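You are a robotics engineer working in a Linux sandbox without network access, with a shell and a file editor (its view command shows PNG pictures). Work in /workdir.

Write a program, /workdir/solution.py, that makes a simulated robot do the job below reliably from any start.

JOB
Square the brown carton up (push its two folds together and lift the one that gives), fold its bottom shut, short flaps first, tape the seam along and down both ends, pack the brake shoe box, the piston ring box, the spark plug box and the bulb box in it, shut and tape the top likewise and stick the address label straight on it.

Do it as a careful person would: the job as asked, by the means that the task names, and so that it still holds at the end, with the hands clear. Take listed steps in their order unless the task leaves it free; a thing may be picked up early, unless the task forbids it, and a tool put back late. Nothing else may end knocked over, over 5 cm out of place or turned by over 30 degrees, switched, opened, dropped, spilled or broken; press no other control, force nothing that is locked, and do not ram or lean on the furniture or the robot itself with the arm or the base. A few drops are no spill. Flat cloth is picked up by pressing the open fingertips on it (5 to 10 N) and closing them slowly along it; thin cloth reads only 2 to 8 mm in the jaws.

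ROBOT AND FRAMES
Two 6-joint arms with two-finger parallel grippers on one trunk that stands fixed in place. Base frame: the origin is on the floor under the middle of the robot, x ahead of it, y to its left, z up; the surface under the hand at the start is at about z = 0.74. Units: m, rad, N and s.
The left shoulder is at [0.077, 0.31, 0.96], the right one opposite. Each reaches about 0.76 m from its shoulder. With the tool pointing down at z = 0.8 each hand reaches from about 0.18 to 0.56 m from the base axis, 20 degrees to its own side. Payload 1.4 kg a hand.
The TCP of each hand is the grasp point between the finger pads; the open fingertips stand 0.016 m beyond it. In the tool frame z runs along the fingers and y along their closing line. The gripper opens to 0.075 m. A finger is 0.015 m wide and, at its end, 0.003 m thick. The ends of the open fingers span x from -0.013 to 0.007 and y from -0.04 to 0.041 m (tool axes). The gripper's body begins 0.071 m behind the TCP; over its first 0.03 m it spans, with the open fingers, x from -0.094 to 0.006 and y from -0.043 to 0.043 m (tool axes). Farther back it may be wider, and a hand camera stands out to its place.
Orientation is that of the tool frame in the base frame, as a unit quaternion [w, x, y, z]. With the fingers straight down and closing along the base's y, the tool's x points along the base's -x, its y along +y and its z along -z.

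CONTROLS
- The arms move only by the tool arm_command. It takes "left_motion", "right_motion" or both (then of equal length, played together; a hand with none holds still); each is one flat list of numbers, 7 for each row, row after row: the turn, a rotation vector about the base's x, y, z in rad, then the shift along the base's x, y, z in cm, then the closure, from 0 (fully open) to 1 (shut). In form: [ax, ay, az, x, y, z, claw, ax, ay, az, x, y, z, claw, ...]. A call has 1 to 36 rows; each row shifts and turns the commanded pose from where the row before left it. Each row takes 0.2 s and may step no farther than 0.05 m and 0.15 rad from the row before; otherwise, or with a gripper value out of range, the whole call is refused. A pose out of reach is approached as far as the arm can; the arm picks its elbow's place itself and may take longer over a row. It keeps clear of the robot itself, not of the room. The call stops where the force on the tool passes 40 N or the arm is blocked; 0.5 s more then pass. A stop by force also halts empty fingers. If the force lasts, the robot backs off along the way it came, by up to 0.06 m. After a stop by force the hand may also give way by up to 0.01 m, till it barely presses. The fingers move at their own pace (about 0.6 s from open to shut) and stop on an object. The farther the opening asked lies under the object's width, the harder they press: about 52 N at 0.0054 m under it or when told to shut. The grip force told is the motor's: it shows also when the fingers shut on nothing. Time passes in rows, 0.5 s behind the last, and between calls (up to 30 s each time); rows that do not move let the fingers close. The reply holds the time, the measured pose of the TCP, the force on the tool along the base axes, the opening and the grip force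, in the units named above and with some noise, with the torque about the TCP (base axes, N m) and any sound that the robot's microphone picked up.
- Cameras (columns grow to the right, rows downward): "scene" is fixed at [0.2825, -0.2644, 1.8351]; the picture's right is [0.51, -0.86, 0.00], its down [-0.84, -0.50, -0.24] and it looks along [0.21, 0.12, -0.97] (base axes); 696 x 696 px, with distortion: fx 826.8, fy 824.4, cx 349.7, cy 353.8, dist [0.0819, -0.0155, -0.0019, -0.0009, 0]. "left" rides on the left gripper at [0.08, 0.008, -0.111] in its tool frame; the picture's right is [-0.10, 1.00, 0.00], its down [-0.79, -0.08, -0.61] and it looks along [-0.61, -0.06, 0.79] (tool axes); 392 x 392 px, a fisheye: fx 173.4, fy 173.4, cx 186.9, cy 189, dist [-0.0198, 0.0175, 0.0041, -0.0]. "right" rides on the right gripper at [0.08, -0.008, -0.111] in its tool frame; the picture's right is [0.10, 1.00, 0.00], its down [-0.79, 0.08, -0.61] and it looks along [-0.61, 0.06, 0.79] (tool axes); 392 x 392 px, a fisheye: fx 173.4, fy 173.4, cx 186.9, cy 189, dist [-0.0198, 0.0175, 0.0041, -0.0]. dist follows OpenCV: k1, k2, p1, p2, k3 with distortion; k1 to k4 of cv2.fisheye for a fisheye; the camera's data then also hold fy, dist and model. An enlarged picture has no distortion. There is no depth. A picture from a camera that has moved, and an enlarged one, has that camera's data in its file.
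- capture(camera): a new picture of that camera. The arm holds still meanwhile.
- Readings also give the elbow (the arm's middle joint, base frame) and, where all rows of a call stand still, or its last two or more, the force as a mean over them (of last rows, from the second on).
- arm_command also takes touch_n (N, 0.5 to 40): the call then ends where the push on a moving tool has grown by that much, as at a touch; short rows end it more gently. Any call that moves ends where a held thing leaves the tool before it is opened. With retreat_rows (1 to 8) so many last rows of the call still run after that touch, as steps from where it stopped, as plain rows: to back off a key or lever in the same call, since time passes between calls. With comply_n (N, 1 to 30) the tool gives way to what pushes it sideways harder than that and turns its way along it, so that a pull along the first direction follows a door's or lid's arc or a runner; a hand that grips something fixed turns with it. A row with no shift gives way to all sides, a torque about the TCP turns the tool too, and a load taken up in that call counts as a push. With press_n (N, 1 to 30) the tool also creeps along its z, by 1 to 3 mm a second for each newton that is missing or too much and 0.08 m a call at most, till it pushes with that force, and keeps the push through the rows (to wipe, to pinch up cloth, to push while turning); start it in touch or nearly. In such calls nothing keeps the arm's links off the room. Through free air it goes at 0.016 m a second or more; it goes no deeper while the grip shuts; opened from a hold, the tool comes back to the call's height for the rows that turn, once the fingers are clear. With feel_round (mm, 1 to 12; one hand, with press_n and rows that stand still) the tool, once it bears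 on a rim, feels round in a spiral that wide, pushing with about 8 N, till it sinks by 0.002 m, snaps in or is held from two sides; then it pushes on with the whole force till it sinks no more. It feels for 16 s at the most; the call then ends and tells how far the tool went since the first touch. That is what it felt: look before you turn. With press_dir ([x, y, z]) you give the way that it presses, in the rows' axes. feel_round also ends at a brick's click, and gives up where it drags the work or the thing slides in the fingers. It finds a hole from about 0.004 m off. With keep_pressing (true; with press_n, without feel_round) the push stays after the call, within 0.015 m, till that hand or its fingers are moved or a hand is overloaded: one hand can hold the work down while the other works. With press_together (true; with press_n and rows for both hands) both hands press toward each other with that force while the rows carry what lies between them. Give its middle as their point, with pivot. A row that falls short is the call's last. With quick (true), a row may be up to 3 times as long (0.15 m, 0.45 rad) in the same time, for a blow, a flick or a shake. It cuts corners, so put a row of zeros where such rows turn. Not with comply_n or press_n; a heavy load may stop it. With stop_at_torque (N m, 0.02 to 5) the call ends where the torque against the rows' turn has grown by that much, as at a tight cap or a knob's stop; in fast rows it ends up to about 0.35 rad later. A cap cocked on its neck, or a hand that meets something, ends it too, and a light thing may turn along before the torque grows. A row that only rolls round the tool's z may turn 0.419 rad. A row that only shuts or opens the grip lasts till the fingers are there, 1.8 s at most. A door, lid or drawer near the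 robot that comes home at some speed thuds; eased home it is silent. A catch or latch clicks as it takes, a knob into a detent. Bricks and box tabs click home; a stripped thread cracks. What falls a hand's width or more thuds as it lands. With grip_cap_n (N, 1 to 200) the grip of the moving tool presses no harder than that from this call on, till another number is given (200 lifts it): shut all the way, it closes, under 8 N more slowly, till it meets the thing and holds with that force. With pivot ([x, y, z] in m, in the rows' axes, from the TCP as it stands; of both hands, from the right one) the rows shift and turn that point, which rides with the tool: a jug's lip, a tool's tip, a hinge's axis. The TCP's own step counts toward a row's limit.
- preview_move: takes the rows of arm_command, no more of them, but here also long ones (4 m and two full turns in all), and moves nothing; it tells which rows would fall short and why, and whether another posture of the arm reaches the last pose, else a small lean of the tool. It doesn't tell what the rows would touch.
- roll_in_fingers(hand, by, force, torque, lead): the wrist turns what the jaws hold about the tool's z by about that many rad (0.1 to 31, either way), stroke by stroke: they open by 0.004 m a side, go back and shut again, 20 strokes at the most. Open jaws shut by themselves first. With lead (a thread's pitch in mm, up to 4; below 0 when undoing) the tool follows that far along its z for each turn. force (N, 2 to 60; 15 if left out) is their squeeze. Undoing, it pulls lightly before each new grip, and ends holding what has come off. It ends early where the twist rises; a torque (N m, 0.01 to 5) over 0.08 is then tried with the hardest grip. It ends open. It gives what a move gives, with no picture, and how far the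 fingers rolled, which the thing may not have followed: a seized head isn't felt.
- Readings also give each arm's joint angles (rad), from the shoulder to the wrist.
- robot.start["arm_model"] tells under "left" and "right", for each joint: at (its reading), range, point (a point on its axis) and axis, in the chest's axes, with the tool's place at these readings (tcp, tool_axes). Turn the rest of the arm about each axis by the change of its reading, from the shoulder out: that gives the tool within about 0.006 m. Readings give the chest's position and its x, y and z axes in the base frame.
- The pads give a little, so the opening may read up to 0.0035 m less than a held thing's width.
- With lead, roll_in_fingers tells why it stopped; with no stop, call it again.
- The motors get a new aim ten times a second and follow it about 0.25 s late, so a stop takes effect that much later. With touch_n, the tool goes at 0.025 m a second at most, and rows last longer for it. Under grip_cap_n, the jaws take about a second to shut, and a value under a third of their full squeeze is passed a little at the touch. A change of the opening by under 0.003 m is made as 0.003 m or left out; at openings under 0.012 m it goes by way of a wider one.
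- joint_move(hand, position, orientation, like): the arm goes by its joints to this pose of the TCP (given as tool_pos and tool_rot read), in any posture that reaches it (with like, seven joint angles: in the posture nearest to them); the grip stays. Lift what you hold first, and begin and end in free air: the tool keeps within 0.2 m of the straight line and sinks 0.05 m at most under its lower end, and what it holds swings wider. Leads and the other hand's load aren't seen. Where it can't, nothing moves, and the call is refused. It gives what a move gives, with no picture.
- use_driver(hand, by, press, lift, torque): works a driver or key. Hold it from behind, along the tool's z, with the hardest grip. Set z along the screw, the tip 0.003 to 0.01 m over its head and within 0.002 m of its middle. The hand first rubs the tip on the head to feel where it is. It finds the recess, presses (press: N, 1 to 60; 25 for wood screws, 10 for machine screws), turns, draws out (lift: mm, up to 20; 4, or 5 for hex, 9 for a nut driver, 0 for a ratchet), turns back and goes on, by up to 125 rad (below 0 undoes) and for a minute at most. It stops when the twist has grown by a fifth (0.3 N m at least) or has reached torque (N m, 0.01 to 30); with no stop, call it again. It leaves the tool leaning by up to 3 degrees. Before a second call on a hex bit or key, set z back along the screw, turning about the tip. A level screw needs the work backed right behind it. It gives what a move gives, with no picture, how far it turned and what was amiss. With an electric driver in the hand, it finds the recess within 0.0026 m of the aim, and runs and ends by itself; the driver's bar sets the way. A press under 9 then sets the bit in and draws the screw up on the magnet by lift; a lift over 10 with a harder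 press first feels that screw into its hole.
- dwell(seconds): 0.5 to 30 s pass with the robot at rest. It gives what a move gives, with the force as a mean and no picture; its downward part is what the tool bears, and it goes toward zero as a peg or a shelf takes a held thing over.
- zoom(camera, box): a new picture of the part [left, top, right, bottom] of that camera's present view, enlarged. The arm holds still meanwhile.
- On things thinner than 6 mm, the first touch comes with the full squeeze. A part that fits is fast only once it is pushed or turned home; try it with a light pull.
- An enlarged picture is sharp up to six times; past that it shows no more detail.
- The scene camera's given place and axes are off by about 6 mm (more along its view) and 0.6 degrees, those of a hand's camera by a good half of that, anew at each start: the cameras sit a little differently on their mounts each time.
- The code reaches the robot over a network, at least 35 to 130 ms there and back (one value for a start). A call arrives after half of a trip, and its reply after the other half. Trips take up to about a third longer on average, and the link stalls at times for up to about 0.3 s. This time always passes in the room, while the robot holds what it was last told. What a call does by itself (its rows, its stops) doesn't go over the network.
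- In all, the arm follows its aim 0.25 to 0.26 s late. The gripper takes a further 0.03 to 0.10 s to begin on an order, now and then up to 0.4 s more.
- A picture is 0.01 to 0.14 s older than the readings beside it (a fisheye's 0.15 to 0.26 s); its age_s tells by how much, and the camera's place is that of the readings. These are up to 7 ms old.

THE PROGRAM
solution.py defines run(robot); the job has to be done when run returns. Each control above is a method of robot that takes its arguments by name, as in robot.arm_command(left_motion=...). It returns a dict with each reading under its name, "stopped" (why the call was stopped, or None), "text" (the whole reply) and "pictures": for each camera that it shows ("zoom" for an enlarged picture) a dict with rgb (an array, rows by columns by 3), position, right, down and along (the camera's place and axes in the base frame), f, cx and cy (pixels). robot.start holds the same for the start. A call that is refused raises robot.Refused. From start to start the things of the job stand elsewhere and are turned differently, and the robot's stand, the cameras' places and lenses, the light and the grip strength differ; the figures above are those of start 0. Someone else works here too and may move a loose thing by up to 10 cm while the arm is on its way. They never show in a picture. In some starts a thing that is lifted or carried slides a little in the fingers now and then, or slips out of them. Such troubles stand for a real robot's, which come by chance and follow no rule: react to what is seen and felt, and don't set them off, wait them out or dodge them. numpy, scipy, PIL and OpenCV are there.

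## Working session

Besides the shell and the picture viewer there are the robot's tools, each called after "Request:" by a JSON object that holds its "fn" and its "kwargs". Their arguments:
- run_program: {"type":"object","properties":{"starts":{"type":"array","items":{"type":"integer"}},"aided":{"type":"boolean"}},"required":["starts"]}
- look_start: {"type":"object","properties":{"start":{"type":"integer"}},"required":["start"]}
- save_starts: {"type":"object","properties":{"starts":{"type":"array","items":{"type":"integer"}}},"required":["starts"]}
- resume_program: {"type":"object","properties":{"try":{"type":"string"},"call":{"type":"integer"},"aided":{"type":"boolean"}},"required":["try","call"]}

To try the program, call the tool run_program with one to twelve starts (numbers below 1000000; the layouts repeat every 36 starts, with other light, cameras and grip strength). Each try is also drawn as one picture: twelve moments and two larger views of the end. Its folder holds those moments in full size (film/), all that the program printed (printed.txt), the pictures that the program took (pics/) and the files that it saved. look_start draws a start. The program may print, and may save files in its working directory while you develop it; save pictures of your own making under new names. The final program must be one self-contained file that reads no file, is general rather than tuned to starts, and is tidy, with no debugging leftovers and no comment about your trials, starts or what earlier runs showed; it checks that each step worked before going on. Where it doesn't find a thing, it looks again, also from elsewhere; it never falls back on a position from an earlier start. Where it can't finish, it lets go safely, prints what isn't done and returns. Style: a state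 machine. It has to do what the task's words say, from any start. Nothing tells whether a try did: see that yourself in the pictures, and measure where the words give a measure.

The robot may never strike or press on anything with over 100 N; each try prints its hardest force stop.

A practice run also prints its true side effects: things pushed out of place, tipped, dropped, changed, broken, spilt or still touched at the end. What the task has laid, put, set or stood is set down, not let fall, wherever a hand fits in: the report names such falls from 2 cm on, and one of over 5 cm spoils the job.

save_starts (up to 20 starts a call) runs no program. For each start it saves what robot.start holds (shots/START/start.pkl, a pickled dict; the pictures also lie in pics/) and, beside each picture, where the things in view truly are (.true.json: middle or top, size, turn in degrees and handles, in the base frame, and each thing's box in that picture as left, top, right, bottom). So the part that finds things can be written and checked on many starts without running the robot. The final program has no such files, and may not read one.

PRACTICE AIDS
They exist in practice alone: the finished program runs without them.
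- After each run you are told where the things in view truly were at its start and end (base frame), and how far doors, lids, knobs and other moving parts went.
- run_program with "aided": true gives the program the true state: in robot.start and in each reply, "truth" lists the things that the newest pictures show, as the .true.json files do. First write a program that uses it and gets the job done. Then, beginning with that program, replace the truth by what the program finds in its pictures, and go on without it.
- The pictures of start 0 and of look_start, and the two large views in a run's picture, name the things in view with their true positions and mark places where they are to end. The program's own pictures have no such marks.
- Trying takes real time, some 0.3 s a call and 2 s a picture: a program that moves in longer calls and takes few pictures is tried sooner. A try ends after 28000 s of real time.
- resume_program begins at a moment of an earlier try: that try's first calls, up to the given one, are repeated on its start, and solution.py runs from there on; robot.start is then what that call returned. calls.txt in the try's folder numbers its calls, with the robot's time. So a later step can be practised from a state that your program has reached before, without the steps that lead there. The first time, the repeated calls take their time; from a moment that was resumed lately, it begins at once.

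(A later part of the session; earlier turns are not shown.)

```bash
cd /workdir && wc -l arm.py plan.py vis.py eye.py job.py dev.py exp.py && cat job.py
```

```text
   453 arm.py
   337 plan.py
   226 vis.py
   317 eye.py
   728 job.py
   164 dev.py
     2 exp.py
  2227 total
from eye import *

# --------------------------------------------------------------------------
# The job
# --------------------------------------------------------------------------
CREASE_SETS = 8               # seconds for which a crease is held bent
PACKING_TILTS = (12, 20)
SIDE_STEPS = vec(0, 14, -14, 28, -28, 42, -42) / 1000
SQUEEZE_LEANS = ((30, -10), (24, -16), (35, -4), (18, -6))
LOOKOUTS = {'left': ((0.3, 0.33, 0.95, 0, 20), (0.36, 0.14, 1.08, -30, 30), (0.48, 0.28, 0.98, 0, 45)),
            'right': ((0.35, -0.55, 0.92, -30, 20), (0.33, -0.42, 1.06, 0, 25), (0.46, -0.6, 0.97, -30, 40),
                      (0.36, -0.16, 1.08, 30, 30))}
RESTS = ((0.22, 0.5, 50, 30), (0.13, 0.57, 75, 30), (0.06, 0.7, 90, 50), (-0.12, 0.66, 116, 50))
MOST_SETBACKS = 4             # in one state
WEIGHTS = {'brake shoe box': 2.5, 'piston ring box': 0.5, 'spark plug box': 0.5, 'bulb box': 0.3}


class Job:
    """A state machine: each state is a method that does one step, checks it and names the next state."""

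    def __init__(self, arms, eye):
        self.arms, self.eye = arms, eye
        self.left, self.right = self.hands = arms.hands
        self.state = 'calibrate'
        self.things = {}              # what stands on the table beside the carton, by name
        self.carton = None
        self.view = None              # the last picture of it
        self.guesses = []             # other states in which the last step may have left it
        self.held = None              # the hand, what it holds, where that was and how it is held
        self.gun_home = None
        self.packed = {}
        self.setbacks = 0             # in the present state
        self.strokes = 0              # of tape, two to a seam
        self.aside = 0.0              # how far beside the seam the roller has to be aimed

    def run(self):
        while self.state:
            try:
                if self.setbacks and self.carton:
                    self.look()
                self.state, self.setbacks = getattr(self, self.state)(), 0
            except (Trouble, self.arms.robot.Refused) as trouble:
                print('%s: %s' % (self.state, trouble))
                self.setbacks += 1
                self.let_go()
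                if self.setbacks > MOST_SETBACKS:
                    print('Not done: the step "%s" and those after it.' % self.state)
                    return

    def let_go(self):
        """Stops pressing, puts back what is held and takes the hands out of the way."""
        for _ in range(3):
            with suppress(Trouble, self.arms.robot.Refused):
                for hand in self.hands:
                    self.withdraw(hand)
                if self.held:
                    self.put_back(*self.held)
                self.park()
                return

    def withdraw(self, hand):
        holding = self.held and self.held[0] is hand and hand.width > 0.012
        if self.held and self.held[0] is hand and not holding:
            self.released(hand)
        hand.trim = 0 * hand.trim
        here = Aim(hand.point(), hand.R, hand.aim.grip if holding else min(hand.aim.grip, closure(hand.width + 0.012)))
        self.arms.go(hand, here, hold=2)
        ways = [here.by(np.outer((0.3, 0.6, 1), 0.06 * unit(way))) for way in (Z, -hand.R[:, 2], Z - hand.R[:, 2], Z + hand.side * Y)]
        best = max(ways, key=lambda way: scores(hand, way.point - way.R @ TIP, np.array([way.R] * 3), self.obstacles(), hand.width).sum())
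        self.arms.go(hand, best.but(point=best.point[-1]), speed=0.05)

    def released(self, hand):
        self.held, hand.load, hand.carried = None, (0.0, ZERO), NOTHING

    def put_back(self, hand, name, there, way):
        if name == 'gun':
            return self.lay_gun(there, way)
        aim = way.at(there.centre, way.yaw, there.centre[2] - there.size[2] / 2)
        self.arms.travel(hand, aim.by(0.06 * Z, grip=SHUT), self.obstacles())
        self.set_down(hand, name, way, aim)
        self.things[name] = there
        self.arms.shift(hand, 0.07 * Z)

    # ---- shared ----------------------------------------------------------
    def others(self, *but):
        return [block for name, block in self.things.items() if name not in but]

    def obstacles(self, *but):
        return self.others(*but) + (self.carton.blocks() if self.carton else [])

    def park(self, *hands):
        for hand in hands or self.hands:
            rests = [Aim(vec(x, y * hand.side, 1.0), tool(azimuth * hand.side, tilt), hand.aim.grip) for x, y, azimuth, tilt in RESTS]
            rest = min(rests, key=lambda aim: self.eye.hiding(hand, aim) + 0.015 * rests.index(aim))
            if norm(hand.point() - rest.point) > 0.03:
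                self.arms.travel(hand, rest, self.obstacles())

    def seek(self, name, find, view=None):
        """Looks for a thing from above; where it does not show, the hands look for it from nearer by."""
        found = find(view or self.eye.view())
        for hand in (self.right,) if name == 'tape gun' else self.hands:
            for x, y, z, azimuth, tilt in LOOKOUTS[hand.name]:
                aim = Aim(vec(x, y, z), tool(azimuth, tilt), OPEN)
                if not found and hand.gaps(hand.angles(aim), self.obstacles(), 0.075) > 0.02:
                    self.arms.travel(hand, aim, self.obstacles())
                    found = find(self.eye.view(hand))
            if not found or name != 'tape gun':
                self.park(hand)
        if not found:
            raise Trouble('the %s is nowhere to be seen' % name)
        return found

    def locate(self, names, view):
        for name in names:
            self.things[name] = self.seek(name, lambda view: self.eye.item(view, name, self.carton), view)

    def glance(self):
        """Where the carton is, with the hands left where they are."""
        self.view = self.eye.view(around=self.carton.c * (1, 1, 0) + 0.85 * Z)
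        return self.eye.carton(self.view, self.carton, *self.guesses)

    def look(self):
        """Parks the hands and looks at the carton."""
        self.park()
        self.carton = self.glance() or self.seek(
            'carton', lambda view: self.eye.carton_anywhere(view, self.carton, *self.guesses))
        self.guesses = []
        return self.carton

    def approach(self, aims_for):
        """Brings the hands to their aims beside the carton, and again if it has been moved meanwhile."""
        for _ in range(3):
            before = self.carton
            for hand, aim in zip(self.hands, aims_for(before)):
                if aim is not None:
                    self.arms.travel(hand, aim.but(push=ZERO), self.obstacles())
            now = self.glance()
            if now and norm(now.c - before.c) < 0.015 and abs(now.yaw - before.yaw) < 5:
                return before
            self.carton = now or before
            self.look()
        raise Trouble('the carton does not stay in its place')

    def spot(self, x, y):
        """A place near this one where the carton can turn clear of the table's edge and the label."""
        def cost(xy):
            gap = min(self.things[name].distance(vec(*xy, self.things[name].centre[2])) for name in ('label', 'feeder'))
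            return norm(xy - (x, y)) + 3 * max(0, 0.18 - gap)

        least = min(max(self.eye.edges[0] + 0.1, x - 0.025), x)
        return min((vec(u, v) for u in np.linspace(least, x, 4) for v in np.linspace(y - 0.05, y, 6)), key=cost)

    def work_pose(self, upright):
        x = np.clip(self.eye.edges[0] + 0.105, 0.385, 0.45)
        y = np.interp(x, (0.41, 0.45), (-0.075, -0.04) if upright else (-0.11, -0.06))
        return self.spot(x, y), 19 if upright else np.interp(x, (0.41, 0.45), (15, 18))

    # ---- items -----------------------------------------------------------
    def pick(self, hand, name, choose):
        """Takes an item with the grasp that choose gives for it."""
        for _ in range(3):
            item = self.things[name]
            grasp = choose(item)
            self.arms.travel(hand, grasp.pick.by(0.055 * Z), self.obstacles())
            self.arms.settle(hand)
            self.things[name] = self.eye.item_again(self.eye.view(hand), name, item)
            if not self.things[name]:
                del self.things[name]
                raise Trouble('the %s is gone from its place' % name)
            shift = self.things[name].centre - item.centre
            if norm(shift) < 0.02 and abs(wrap(bearing(self.things[name].R[:, 0]) - bearing(item.R[:, 0]), 180)) < 10:
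                break
        else:
            raise Trouble('the %s does not stay in its place' % name)
        self.arms.go(hand, grasp.pick.by(shift + 0.03 * Z), grasp.pick.by(shift), speed=0.06)
        self.arms.settle(hand)
        self.arms.grip(hand, SHUT, grip_cap_n=25)
        hand.trim = 0 * hand.trim
        self.check_held(hand, name, grasp.width)
        self.held = hand, name, self.things.pop(name), grasp
        hand.load, hand.carried = (WEIGHTS[name], ZERO), grasp.balls()
        self.arms.shift(hand, 0.07 * Z)
        self.check_held(hand, name, grasp.width)
        return grasp

    def check_held(self, hand, name, width):
        if abs(hand.width - width) > 0.009:
            raise Trouble('the %s is not in the %s hand' % (name, hand.name))

    def set_down(self, hand, name, grasp, aim):
        """Lowers the held item until it stands, and lets go of it."""
        self.check_held(hand, name, grasp.width)
        self.arms.go(hand, aim.by(0.012 * Z, grip=SHUT), speed=0.08)
        self.arms.learn(hand)
        self.arms.go(hand, aim.but(grip=SHUT, push=-(2 + hand.load[0]) * Z), speed=0.03, hold=1)
        height = hand.point(ZERO)[2] - aim.point[2]
        self.released(hand)
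        self.arms.go(hand, aim.by(height * Z, grip=closure(grasp.width + 0.009)), hold=3)
        hand.trim = 0 * hand.trim
        return height

    def shelf(self, hand, name, item):
        """The best grasp of an item, with a free place where the hand can put it for the left hand to take."""
        blocks, (near, left) = self.others(name), self.eye.edges
        flat = self.carton.blocks()
        if hand is self.left:
            places = [(vec(x, y, TABLE), blocks + flat) for x in np.arange(near + 0.06, 0.58, 0.025)
                      for y in np.arange(0.155, left - 0.04, 0.025)]
        else:
            places = [(self.carton.c + k * self.carton.a + 2 * CARD * Z, blocks) for k in (0.06, 0.02)]
        options = []
        for (point, near_by), swing in product(places, (0, 20, -20, 40, -40)):
            way = point - self.left.base
            there = lying(point, bearing(way) + swing, item.size, point[2])
            rim = there.centre + (np.array(list(product((-0.5, 0, 0.5), (-0.5, 0.5), (0,)))) * item.size) @ there.R.T
            gap = min(block.distance(rim).min() for block in near_by)
            if gap > 0.015 and rim[:, 0].min() > near + 0.01 and rim[:, 1].max() < left - 0.01:
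                options.append((abs(norm(way[:2]) - 0.36) + abs(swing) / 400 + 3 * max(0, 0.045 - gap)
                                - 0.4 * point[1], there))
        options = [there for _, there in sorted(options, key=lambda pair: pair[0])[:40]]
        best = (-np.inf, None, None)
        for merit, grasp in grasps(hand, item, blocks, range(0, 56, 9), (0, 12, -12), (0, -0.3))[:30]:
            if merit < best[0]:
                break
            for rank, (there, half) in enumerate(product(options, (0, 180))):
                aim = grasp.at(there.centre, bearing(there.R[:, 0]) + half, there.centre[2] - item.size[2] / 2)
                if merit - rank / 200 > best[0] and ease(hand, [aim, aim.by(0.07 * Z)], blocks) > 0.4:
                    best = merit - rank / 200, grasp, (aim, there)
        return best

    def packing_grasps(self, name, item):
        return grasps(self.left, item, self.others(name), PACKING_TILTS)

    def shelve(self, name):
        """Moves an item to the left, or on to the flat carton first if only the right hand reaches it."""
        plans = {hand: self.shelf(hand, name, self.things[name]) for hand in self.hands
                 if hand is self.left or self.things[name].centre[1] < 0.15 and isinstance(self.carton, Tube)
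                 and self.things[name].centre[2] - self.things[name].size[2] / 2 < TABLE + CARD}
        hand = max(plans, key=lambda hand: plans[hand][0] - 0.45 * (hand is self.right))
        first = self.things[name]

        def choose(item):
            if item is not first:
                plans[hand] = self.shelf(hand, name, item)
            if plans[hand][1] is None:
                raise Trouble('the %s is out of reach' % name)
            return plans[hand][1]

        self.park(hand.other)
        grasp = self.pick(hand, name, choose)
        aim, there = plans[hand][2]
        self.arms.travel(hand, aim.by(0.06 * Z, grip=SHUT), self.obstacles())
        self.set_down(hand, name, grasp, aim)
        self.things[name] = there
        self.arms.shift(hand, 0.07 * Z)

    # ---- the gun ---------------------------------------------------------
    def lift_gun(self, grip):
        hand = self.right
        for _ in range(3):
            gun = self.things['gun']
            if ease(hand, [on_handle(gun, grip)]) < 0.15:
                return False
            self.arms.travel(hand, on_handle(gun, grip).by(0.06 * Z), self.obstacles())
            self.arms.settle(hand)
            self.things['gun'] = self.eye.gun(self.eye.view(hand)) or self.seek('tape gun', self.eye.gun)
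            if norm(on_handle(self.things['gun'], grip).point - on_handle(gun, grip).point) < 0.02:
                break
        else:
            raise Trouble('the tape gun does not stay in its place')
        aim = on_handle(self.things['gun'], grip)
        self.arms.go(hand, aim.by(0.04 * Z), aim, speed=0.06)
        self.arms.settle(hand)
        self.arms.grip(hand, SHUT, grip_cap_n=200)
        hand.trim = 0 * hand.trim
        self.check_held(hand, 'tape gun', HANDLE_WIDTH)
        self.gun_home = self.gun_home or self.things['gun']
        self.held = hand, 'gun', self.things.pop('gun'), grip
        hand.load = 3.5, grip.T @ (0.03 * X - HANDLE)
        hand.carried = np.array([[*(grip.T @ (centre - HANDLE)), radius] for centre, radius in GUN_BALLS])
        self.arms.shift(hand, 0.06 * Z)
        self.check_held(hand, 'tape gun', HANDLE_WIDTH)
        return True

    def lay_gun(self, gun, grip):
        hand, aim = self.right, on_handle(gun, grip).but(grip=SHUT)
        self.arms.travel(hand, aim.by(0.05 * Z), self.obstacles())
        self.arms.settle(hand)
        self.arms.go(hand, aim, speed=0.04)
        self.released(hand)
        self.arms.go(hand, aim, hold=1)
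        self.arms.grip(hand, closure(0.06))
        hand.trim = 0 * hand.trim
        self.things['gun'] = gun
        self.arms.shift(hand, 0.07 * Z)
< truncated lines 305-430 >
...    arms.go(self.right, *(wall(angle, 4 * unit(goal.a - Z)) for angle in (75, 90, 105, 115)), speed=0.06)
        arms.go(self.left, left_end.by(0.01 * goal.a + 0.005 * Z, push=ZERO), left_end.by(0.16 * goal.a + 0.1 * Z, push=ZERO))
        arms.go(self.right, wall(130, -2 * Z), wall(148, -2 * Z), speed=0.06)
        arms.wait(CREASE_SETS)
        arms.go(self.right, *(wall(angle, ZERO) for angle in (130, 115, 100, 85)), speed=0.05)
        arms.shift(self.right, 0.08 * Z - 0.05 * goal.a)
        self.carton, self.guesses = Tube(goal.c + 0.03 * goal.a, 0, 90), []
        if abs(self.look().angle - 90) > 10:
            raise Trouble('the carton does not stay square')
        return 'stand'

    def roll(self, tube, box, far_end):
        """Stands a lying carton up by its near upper flap."""
        arms, hand = self.arms, self.left
        way = max(((40, 0.03), (40, 0), (30, 0), (45, 0.05)),
                  key=lambda way: min(ease(hand, roll_up(tube, box, far_end, *way)), 0.9) - way[1])

        def before(tube):
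            return roll_up(tube, box, far_end, *way)[0].by(-0.07 * tube.f, grip=closure(0.04))

        tube = self.approach(lambda tube: (before(tube), None))
        aims = roll_up(tube, box, far_end, *way)
        arms.go(hand, aims[0].but(grip=closure(0.04)), speed=0.08)
        arms.grip(hand, SHUT, grip_cap_n=200)
        if not 0.001 < hand.width < 0.007:
            raise Trouble('the flap is not in the hand')
        self.guesses = [box]
        arms.go(hand, *aims[1:], speed=0.08, rate=25)
        self.carton, self.guesses = box, [tube]
        arms.grip(hand, closure(0.03))
        arms.shift(hand, 0.02 * Z - 0.05 * hand.aim.R[:, 2])
        if not isinstance(self.look(), Box):
            raise Trouble('the carton has fallen back')

    def stand(self):
        if isinstance(self.carton, Tube):
            self.roll(self.carton, Box(*self.work_pose(False), UPSIDE_DOWN), WALL / 2 + FLAP)
        return 'short_flaps'

    def short_flaps(self):
        """Both hands fold the short flaps in at once, so that their pushes cancel."""
        arms = self.arms

        def both(box, angle, off=0.0, up=0.0):
            return [fold_short(box, hand.name, angle).by(off * hand.side * box.a + up * Z) for hand in self.hands]

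        first = min(self.carton.angle['left'], self.carton.angle['right'], 60)
        box = self.approach(lambda box: both(box, first, 0.03, 0.04))
        arms.move(*(aim.but(push=ZERO) for aim in both(box, first, 0.015)))
        arms.learn(*self.hands)
        arms.move(*(aim.but(push=ZERO) for aim in both(box, first)), speed=0.04)
        for angle in (15, 30, 50, 70, 90, 108) + ((122,) if not self.packed else ()):
            if angle > first:
                arms.move(*both(box, angle), speed=0.05)
                arms.learn(*self.hands)
        arms.wait(CREASE_SETS)
        for hand in self.hands:
            hand.trim = 0 * hand.trim
        arms.move(*([fold_short(box, hand.name, angle).by(up * Z, push=ZERO) for angle, up in ((95, 0), (70, 0.015), (60, 0.07))]
                    for hand in self.hands), speed=0.08)
        box.angle.update(left=70, right=70)
        box = self.look()
        if min(box.angle['left'], box.angle['right']) < 45:
            raise Trouble('a short flap has sprung back')
        return 'long_flaps'

    def long_flaps(self):
        """The right hand keeps the short flaps down till the near flap covers them, then that flap till the far one is down."""
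        arms, left, right = self.arms, self.left, self.right

        def before(box):
            aim = pinch_near(box, box.angle['near'])
            return aim.by(-0.06 * aim.R[:, 2], grip=closure(0.04))

        box = self.approach(lambda box: (before(box), bar(box).by(0.07 * Z)))
        arms.go(left, pinch_near(box, box.angle['near']).but(grip=closure(0.04)), speed=0.08)
        arms.grip(left, SHUT, grip_cap_n=200)
        if not 0.001 < left.width < 0.007:
            raise Trouble('the near flap is not in the hand')
        arms.go(right, bar(box).but(push=-2 * Z), speed=0.04)

        def rolled(angle):
            return pinch_near(box, angle).but(push=-3 * Z, twist=0.6 * spring('near', angle) * box.a)

        arms.go(left, *(rolled(angle) for angle in (15, 35, 55) if angle > box.angle['near'] or angle == 55), rate=25)
        arms.go(right, right.aim.by(0.08 * Z, push=ZERO))
        arms.go(left, rolled(72), rate=25)
        box.angle.update(near=72, left=90, right=90)
        arms.travel(right, shove_near(box, 72).by(0.04 * Z, push=ZERO), self.obstacles())
        arms.go(right, shove_near(box, 72), speed=0.04)
        arms.go(left, left.aim.by(0.004 * Z, push=ZERO, twist=ZERO, grip=closure(0.016)), hold=2)
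        arms.shift(left, -0.07 * left.aim.R[:, 2])
        arms.go(right, shove_near(box, 90).but(push=-18 * Z), speed=0.04)
        if right.point()[2] > box.rim + 0.016:
            raise Trouble('the near flap does not go down')
        box.angle.update(near=90)
        first = min(box.angle['far'], 45)
        beyond = hook_far(box, first).by(0.035 * box.f, push=ZERO)
        arms.travel(left, beyond.by(0.05 * Z), self.obstacles(), beyond)
        for angle in (15, 30, 45, 60, 75):
            if angle > first:
                arms.go(left, hook_far(box, angle), speed=0.05)
                arms.learn(left)
        left.trim = 0 * left.trim
        arms.go(left, hold_seam(box), speed=0.04)
        arms.go(right, right.aim.by(0.05 * Z, push=ZERO))
        box.angle.update(far=90)
        if left.point()[2] > box.rim + 0.016:
            raise Trouble('the long flaps do not go down')
        self.park(right)
        return 'tape'

    def roll_along(self, path, push):
        """Presses the roller on and rolls it; tells how often the tape ripped, and how early the roller touched."""
        arms, hand, hold = self.arms, self.right, self.left.aim
        away, first = -unit(push), path[0]
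        arms.go(hand, first.by(0.035 * away), first.by(0.022 * away), speed=0.08)
        arms.learn(hand)
        before = arms.rips
        arms.go(hand, first.by(-0.02 * away), speed=0.04)
        early = (hand.point(first.at) - first.point) @ away
        for aim in path:
            arms.move(hold.but(push=hold.push - push * (0.55, 0.55, 0)), aim.by(early * away, push=push), speed=0.04)
            if arms.rips == before and norm(aim.point - first.point) > 0.06:
                break
        arms.move(hold, [hand.aim.but(push=ZERO), hand.aim.by(0.035 * away, push=ZERO)], speed=0.08)
        print('  rips',arms.rips-before,'early %.3f'%early,gs(arms) if 'red tape gun' in arms.T else '')
        self.check_held(hand, 'tape gun', HANDLE_WIDTH)
        return arms.rips - before, early

    def lay_tape(self, path, push, enough):
        """Tape comes off the roll only on the seam, so the roller tries further aside till it is heard all the way."""
        def beside(aside):
            return [aim.by(aside * self.carton.f) for aim in path]

        for aside in self.aside + SIDE_STEPS:
            rips, early = self.roll_along(beside(aside), push)
            if rips:
                break
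        else:
            raise Trouble('the tape does not take')
        self.aside = aside
        for nudged in (aside + 0.006, aside - 0.006):
            if rips < enough:
                rips, early = self.roll_along(beside(nudged), push)
                self.aside = nudged if rips >= enough else aside
        return early

    def stroke(self):
        """Tapes up the right end, and along the seam to past its middle."""
        arms, hand, box = self.arms, self.right, self.carton
        wall = -OUTSIDE[1] / 2 - ROLLER_RADIUS
        arms.travel(hand, roller(box, wall - 0.04, -0.066, -60), self.obstacles())
        wall -= self.lay_tape([roller(box, wall, height, -60).by(0.008 * box.f) for height in np.linspace(-0.066, 0, 8)],
                              7 * box.a, 3)
        arms.go(hand, roller(box, wall - 0.025, 0.045, -50), speed=0.08, rate=25)
        self.lay_tape([roller(box, wall + along, ROLLER_RADIUS, -40) for along in np.linspace(0.03, 0.165, 8)], -7 * Z, 5)
        arms.go(hand, roller(box, 0.022, 0.064, -40), roller(box, -0.19, 0.064, -40))

    def tape(self):
        """One stroke of the gun, while the left hand holds the lid."""
        arms, left = self.arms, self.left
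        if left.aim.push[2] == 0:
            hold = hold_seam(self.approach(lambda box: (hold_seam(box).by(0.03 * Z), None)))
            arms.go(left, hold.but(push=ZERO), hold, speed=0.08)
        hold = left.aim
        self.take_gun()
        self.carton = self.glance() or self.carton
        self.stroke()
        self.lay_gun(GUN_REST, TAPE_GRIP)
        arms.go(left, hold.but(push=ZERO), hold.by(0.05 * Z, push=ZERO))
        box = self.look()
        here, beyond = self.eye.taped(self.view, box)
        if not here:
            raise Trouble('the tape is not on the seam')
        self.strokes += 1
        return 'turn' if not beyond else 'gun_back' if self.packed else 'tip'

    def gun_back(self):
        for _ in range(3):
            gun = self.things['gun'] = self.seek('tape gun', self.eye.gun)
            if norm(gun.centre - self.gun_home.centre) < 0.025 and gun.R[:, 0] @ self.gun_home.R[:, 0] > cos(12):
                return 'label'
            self.carry_gun(self.gun_home)
            self.park(self.right)
        raise Trouble('the tape gun is not back in its place')

    def turn_to(self, xy, yaw):
        """Turns and shifts the shut carton between the hands."""
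        arms = self.arms
        for _ in range(6):
            turn = wrap(yaw - self.carton.yaw + 60) - 60
            if abs(turn) < 5 and norm(self.carton.c[:2] - xy) < 0.018:
                self.carton = self.carton.moved(self.carton.c, wrap(self.carton.yaw, 180))
                return
            plan = []

            def beside(aim, height):
                return aim.by(height * Z - 0.025 * unit(aim.push), push=ZERO)

            def above(box):
                plan[:] = turning(self.hands, box, xy, wrap(yaw - box.yaw + 60) - 60, self.others())
                if plan[0] < -0.1:
                    raise Trouble('the corners of the carton are out of reach')
                return beside(plan[1][0], 0.045), beside(plan[2][0], 0.045)

            self.approach(above)
            _, left, right, there = plan
            arms.move(beside(left[0], 0), beside(right[0], 0), speed=0.08)
            arms.move(left[0], right[0], speed=0.04)
            self.guesses = [there]
            arms.move(left[1:], right[1:], speed=0.07, rate=25, hold=1)
            self.carton, self.guesses = there, [self.carton]
            arms.move(*([beside(aims[-1], 0), beside(aims[-1], 0.045)] for aims in (left, right)), speed=0.08)
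            self.look()
        raise Trouble('the carton does not turn')

    def tipping_spot(self):
        x = np.clip(self.eye.edges[0] + 0.1, 0.41, 0.45)
        return self.spot(x, np.interp(x, (0.42, 0.45), (-0.11, -0.09)))

    def turn(self):
        """Brings the other end of the seam to the right."""
        xy, yaw = self.work_pose(True) if self.packed else (self.tipping_spot(), 5)
        self.turn_to(xy, 180 + yaw)
        return 'tape'

    def tip(self):
        """Tips the carton forward on to a long wall, its open end toward the robot."""
        arms = self.arms
        if isinstance(self.carton, Tube):
            return 'right_up'
        self.turn_to(self.tipping_spot(), 5)
        forward = min(0.065, 0.48 - self.carton.c[0])

        def beside(box, out, up):
            return [tipping(hand, box, forward)[0].by(out * hand.side * box.a - 0.02 * box.f + up * Z) for hand in self.hands]

        box = self.approach(lambda box: beside(box, 0.04, 0.02))
        arms.move(*beside(box, 0.02, 0))
        arms.learn(*self.hands)
        paths = {hand: tipping(hand, box, forward) for hand in self.hands}
        arms.move(*(aims[0].by(0.012 * hand.side * box.a) for hand, aims in paths.items()), speed=0.04)
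        held = [[aim.by(0.002 * hand.side * box.a, push=0.3 * Z - 5 * hand.side * box.a) for aim in aims]
                for hand, aims in paths.items()]
        arms.move(*(aims[0] for aims in held), speed=0.03)
        self.guesses = [Tube(box.c + forward * box.f, box.yaw, 90, shut=True)]
        arms.move(*(aims[1:] for aims in held), speed=0.05, rate=25)
        self.carton, self.guesses = self.guesses[0], [box]
        arms.move(*([aims[-1], aims[-1].by(0.025 * hand.side * box.a + 0.02 * Z)] for hand, aims in paths.items()), speed=0.05)
        for hand in self.hands:
            hand.trim = 0 * hand.trim
        if not isinstance(self.look(), Tube):
            raise Trouble('the carton has not tipped')
        return 'right_up'

    def right_up(self):
        if isinstance(self.carton, Tube):
            self.roll(self.carton, Box(*self.work_pose(True), UPRIGHT), OUTSIDE[2] / 2)
        return 'pack'

    def pack(self):
        """Two items side by side, and the light ones on top of them."""
        hand, names = self.left, [name for name in ITEMS if name not in self.packed]
        if not names:
            return 'short_flaps'
        name = names[0]
        box = self.look()
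        if name not in self.things and self.eye.inside(self.view, name, box):
            self.packed[name] = 0, 0, TABLE
            return 'pack'
        self.locate(names, self.eye.view())

        def choose(item):
            rated = self.packing_grasps(name, item)
            if not rated:
                raise Trouble('the %s cannot be taken as it lies' % name)
            return max(rated, key=lambda pair: pair[0] + min(0.5, room(pair[1])[0]))[1]

        def room(grasp):
            return max((ease(hand, entry(grasp, self.carton, along, 0, TABLE + 2 * CARD), self.carton.blocks()), along)
                       for along in (-0.01, -0.02, -0.03, -0.04, -0.05))

        if not self.packing_grasps(name, self.things[name]):
            self.shelve(name)
            return 'pack'
        grasp = self.pick(hand, name, choose)
        box, along = self.carton, room(grasp)[1]
        row = -0.037 if len(self.packed) % 2 == 0 else 0.037
        below = [place for place in self.packed.values() if place[0] == row]
        along, under = below[0][1:] if below else (along, TABLE + 2 * CARD)
        over, *down, aim = entry(grasp, box, along, row, under)
        self.arms.travel(hand, over, self.obstacles(), speed=0.15)
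        self.check_held(hand, name, grasp.width)
        self.arms.learn(hand)
        self.arms.go(hand, *down, speed=0.08)
        height = self.set_down(hand, name, grasp, aim)
        self.packed[name] = row, along, under + height + grasp.size[2]
        self.arms.go(hand, *(step.but(grip=hand.aim.grip) for step in down[::-1] + [over]), speed=0.1)
        return 'pack'

    def label(self):
        return None


def run(robot):
    arms = Arms(robot)
    Job(arms, Eye(arms)).run()
```

```bash
cd /workdir && sed -n 300,435p job.py
```

```text
            self.things['gun'] = self.seek('tape gun', self.eye.gun)
        for _ in range(3):
            if self.lift_gun(TAPE_GRIP):
                return
            self.carry_gun(GUN_REST)
        raise Trouble('the tape gun cannot be taken for taping')

    def carry_gun(self, there):
        def merit(grip):
            aims = [on_handle(gun, grip).by(up * Z) for gun in (self.things['gun'], there) for up in (0, 0.06)]
            return min(ease(self.right, aims), 0.7)

        grip = max(CARRY_GRIPS, key=merit)
        if not self.lift_gun(grip):
            raise Trouble('the tape gun is out of reach')
        self.lay_gun(there, grip)

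    # ---- states ----------------------------------------------------------
    def calibrate(self):
        """Each hand looks at the things from many postures; that shows where its fingers truly are."""
        self.things = {'all that lies about': Block((0.8, 0, TABLE), (1.2, 2, 0.17))}
        self.park()
        before, views = self.eye.overview(self.eye.view()), []
        if 'leaflet' in before:
            self.things['leaflet'] = before.pop('leaflet')
        if len(before) < 2:
            raise Trouble('too few things are in view')
        middle = vec(*np.mean([place_of(thing)[:2] for thing in before.values()], axis=0), TABLE)
        for hand in self.hands:
            for aim in postures(hand, middle - (hand is self.right) * 0.08 * Y, self.others(), self.setbacks):
                self.arms.travel(hand, aim, self.others())
                views.append(self.eye.view(hand))
            self.park(hand)
        views.append(self.eye.view())
        after = self.eye.overview(views[-1])
        self.eye.calibrate(views, {name: after[name] for name in before if name in after
                                   and norm((place_of(after[name]) - place_of(before[name]))[:2]) < 0.003})
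        return 'survey'

    def survey(self):
        view = self.eye.view()
        found = self.eye.overview(view)
        self.carton = found.pop('carton', None) or self.seek('carton', lambda view: self.eye.carton_anywhere(view, Tube(ZERO, 0, 2)))
        found['label'] = found.get('label') or self.seek('label', self.eye.label, view)
        self.things = {**found, 'feeder': feeder(found['label'])}
        self.things['gun'] = self.seek('tape gun', self.eye.gun, view)
        return 'clear'

    def clear(self):
        """Makes room for the carton, and brings each item to where it can be taken for packing."""
        for _ in range(9):
            self.park()
            self.locate(ITEMS, self.eye.view())
            amiss = [name for name in ITEMS if self.in_the_way(self.things[name])
                     or max([merit for merit, _ in self.packing_grasps(name, self.things[name])], default=0) < 0.2]
            if not amiss:
                return 'square'
            self.shelve(min(amiss, key=lambda name: norm(self.things[name].centre - self.left.base)))
        raise Trouble('the items cannot be put in order')

    @staticmethod
    def in_the_way(item):
        return item.centre[1] - abs(item.R[1, :2]) @ item.size[:2] / 2 < 0.1

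    def open_up(self, tube, stance, leans):
        """Pushes the right fold against a fingertip at the left one and lifts it; tells whether the carton has opened."""
        arms, first = self.arms, max(8, tube.angle)
        tube = tube.moved(tube.c + 0.008 * tube.a, tube.yaw)

        def press(*steps, **options):
            pairs = [squeeze(tube, angle, force, leans, stance) for angle, force in steps]
            arms.move(*map(list, zip(*pairs)), **{'speed': 0.05, **options})
            return norm(self.left.point() - self.right.point())

        left, right = squeeze(tube, tube.angle, 0, leans, stance)
        arms.move(left.by(0.015 * Z, push=ZERO), right.by(0.015 * Z - 0.025 * tube.a))
        arms.settle(*self.hands)
        arms.move(left, right.by(-0.025 * tube.a), speed=0.03, hold=1)
        arms.go(self.right, right.but(push=5 * tube.a), speed=0.025)
        press((tube.angle, 8), speed=0.025, hold=1)
        if tube.angle > 25:
            return True
        before = press((first, 12), hold=1)
        for force in (17, 21, 25, 29):
            if before - press((first, force), hold=2) > 0.004:
                break
        opened = before - press((first + 8, 20), (first + 28, 12), hold=1) > 0.009
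        if opened and norm(self.left.point() - left.point) < 0.018:
            return True
        press((first, 10), (tube.angle, 6), speed=0.04)
        return False

    def square(self):
        """Opens the carton between two fingertips, carries it to its place and bends it on till it stays open."""
        arms, tube = self.arms, self.look()
        if abs(tube.angle - 90) < 8:
            return 'stand'
        goal = Tube((np.clip(self.eye.edges[0] + 0.12, 0.42, 0.47), -0.2), 0, 70)
        leans = SQUEEZE_LEANS[self.setbacks % len(SQUEEZE_LEANS)]

        def merit(stance):
            aims = squeeze(tube, tube.angle, 18, leans, stance), squeeze(tube, 60, 8, (58, 0), stance)
            return (sum(min(ease(hand, both, self.others()), 0.7) for hand, both in zip(self.hands, zip(*aims)))
                    - abs(stance[0]) * 3 - abs(stance[1] - 6) / 150 - abs(stance[2] - 11) / 100)

        stance = max(product((0, 0.035, -0.035), (-8, 6, 16, 26, 35), (0, 11, 20, 28)), key=merit)
        tube = self.approach(lambda tube: [aim.by(0.02 * hand.side * tube.a + 0.06 * Z) for hand, aim
                                           in zip(self.hands, squeeze(tube, tube.angle, 0, leans, stance))])
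        if not self.open_up(tube, stance, leans):
            raise Trouble('the carton does not open')
        tube = tube.moved(tube.c + 0.008 * tube.a, tube.yaw)
        left, right = squeeze(tube, 60, 8, (58, 0), stance)
        left_end, right_end = squeeze(goal, 60, 8, (58, 0), (stance[0], 6, 11))
        self.guesses = [Tube(tube.c, tube.yaw, 50), goal, Tube(goal.c, 0, 10), Tube(goal.c, 0, 120)]
        arms.move(left, right, speed=0.06, rate=20)
        arms.move([aim.by(0.012 * Z, push=aim.push * (1, 1, 0) + 2 * Z) for aim in (left, left_end)] + [left_end],
                  [right.by(0.012 * Z), right_end.by(0.012 * Z), right_end], speed=0.06, rate=20)

        def wall(angle, push):
            return right_end.but(point=goal.fold(angle, 0.168) - 0.004 * (sin(angle) * goal.a + cos(angle) * Z), push=push)

        arms.go(self.right, *(wall(angle, 4 * unit(goal.a - Z)) for angle in (75, 90, 105, 115)), speed=0.06)
        arms.go(self.left, left_end.by(0.01 * goal.a + 0.005 * Z, push=ZERO), left_end.by(0.16 * goal.a + 0.1 * Z, push=ZERO))
        arms.go(self.right, wall(130, -2 * Z), wall(148, -2 * Z), speed=0.06)
        arms.wait(CREASE_SETS)
        arms.go(self.right, *(wall(angle, ZERO) for angle in (130, 115, 100, 85)), speed=0.05)
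        arms.shift(self.right, 0.08 * Z - 0.05 * goal.a)
        self.carton, self.guesses = Tube(goal.c + 0.03 * goal.a, 0, 90), []
        if abs(self.look().angle - 90) > 10:
            raise Trouble('the carton does not stay square')
        return 'stand'

    def roll(self, tube, box, far_end):
        """Stands a lying carton up by its near upper flap."""
        arms, hand = self.arms, self.left
        way = max(((40, 0.03), (40, 0), (30, 0), (45, 0.05)),
```

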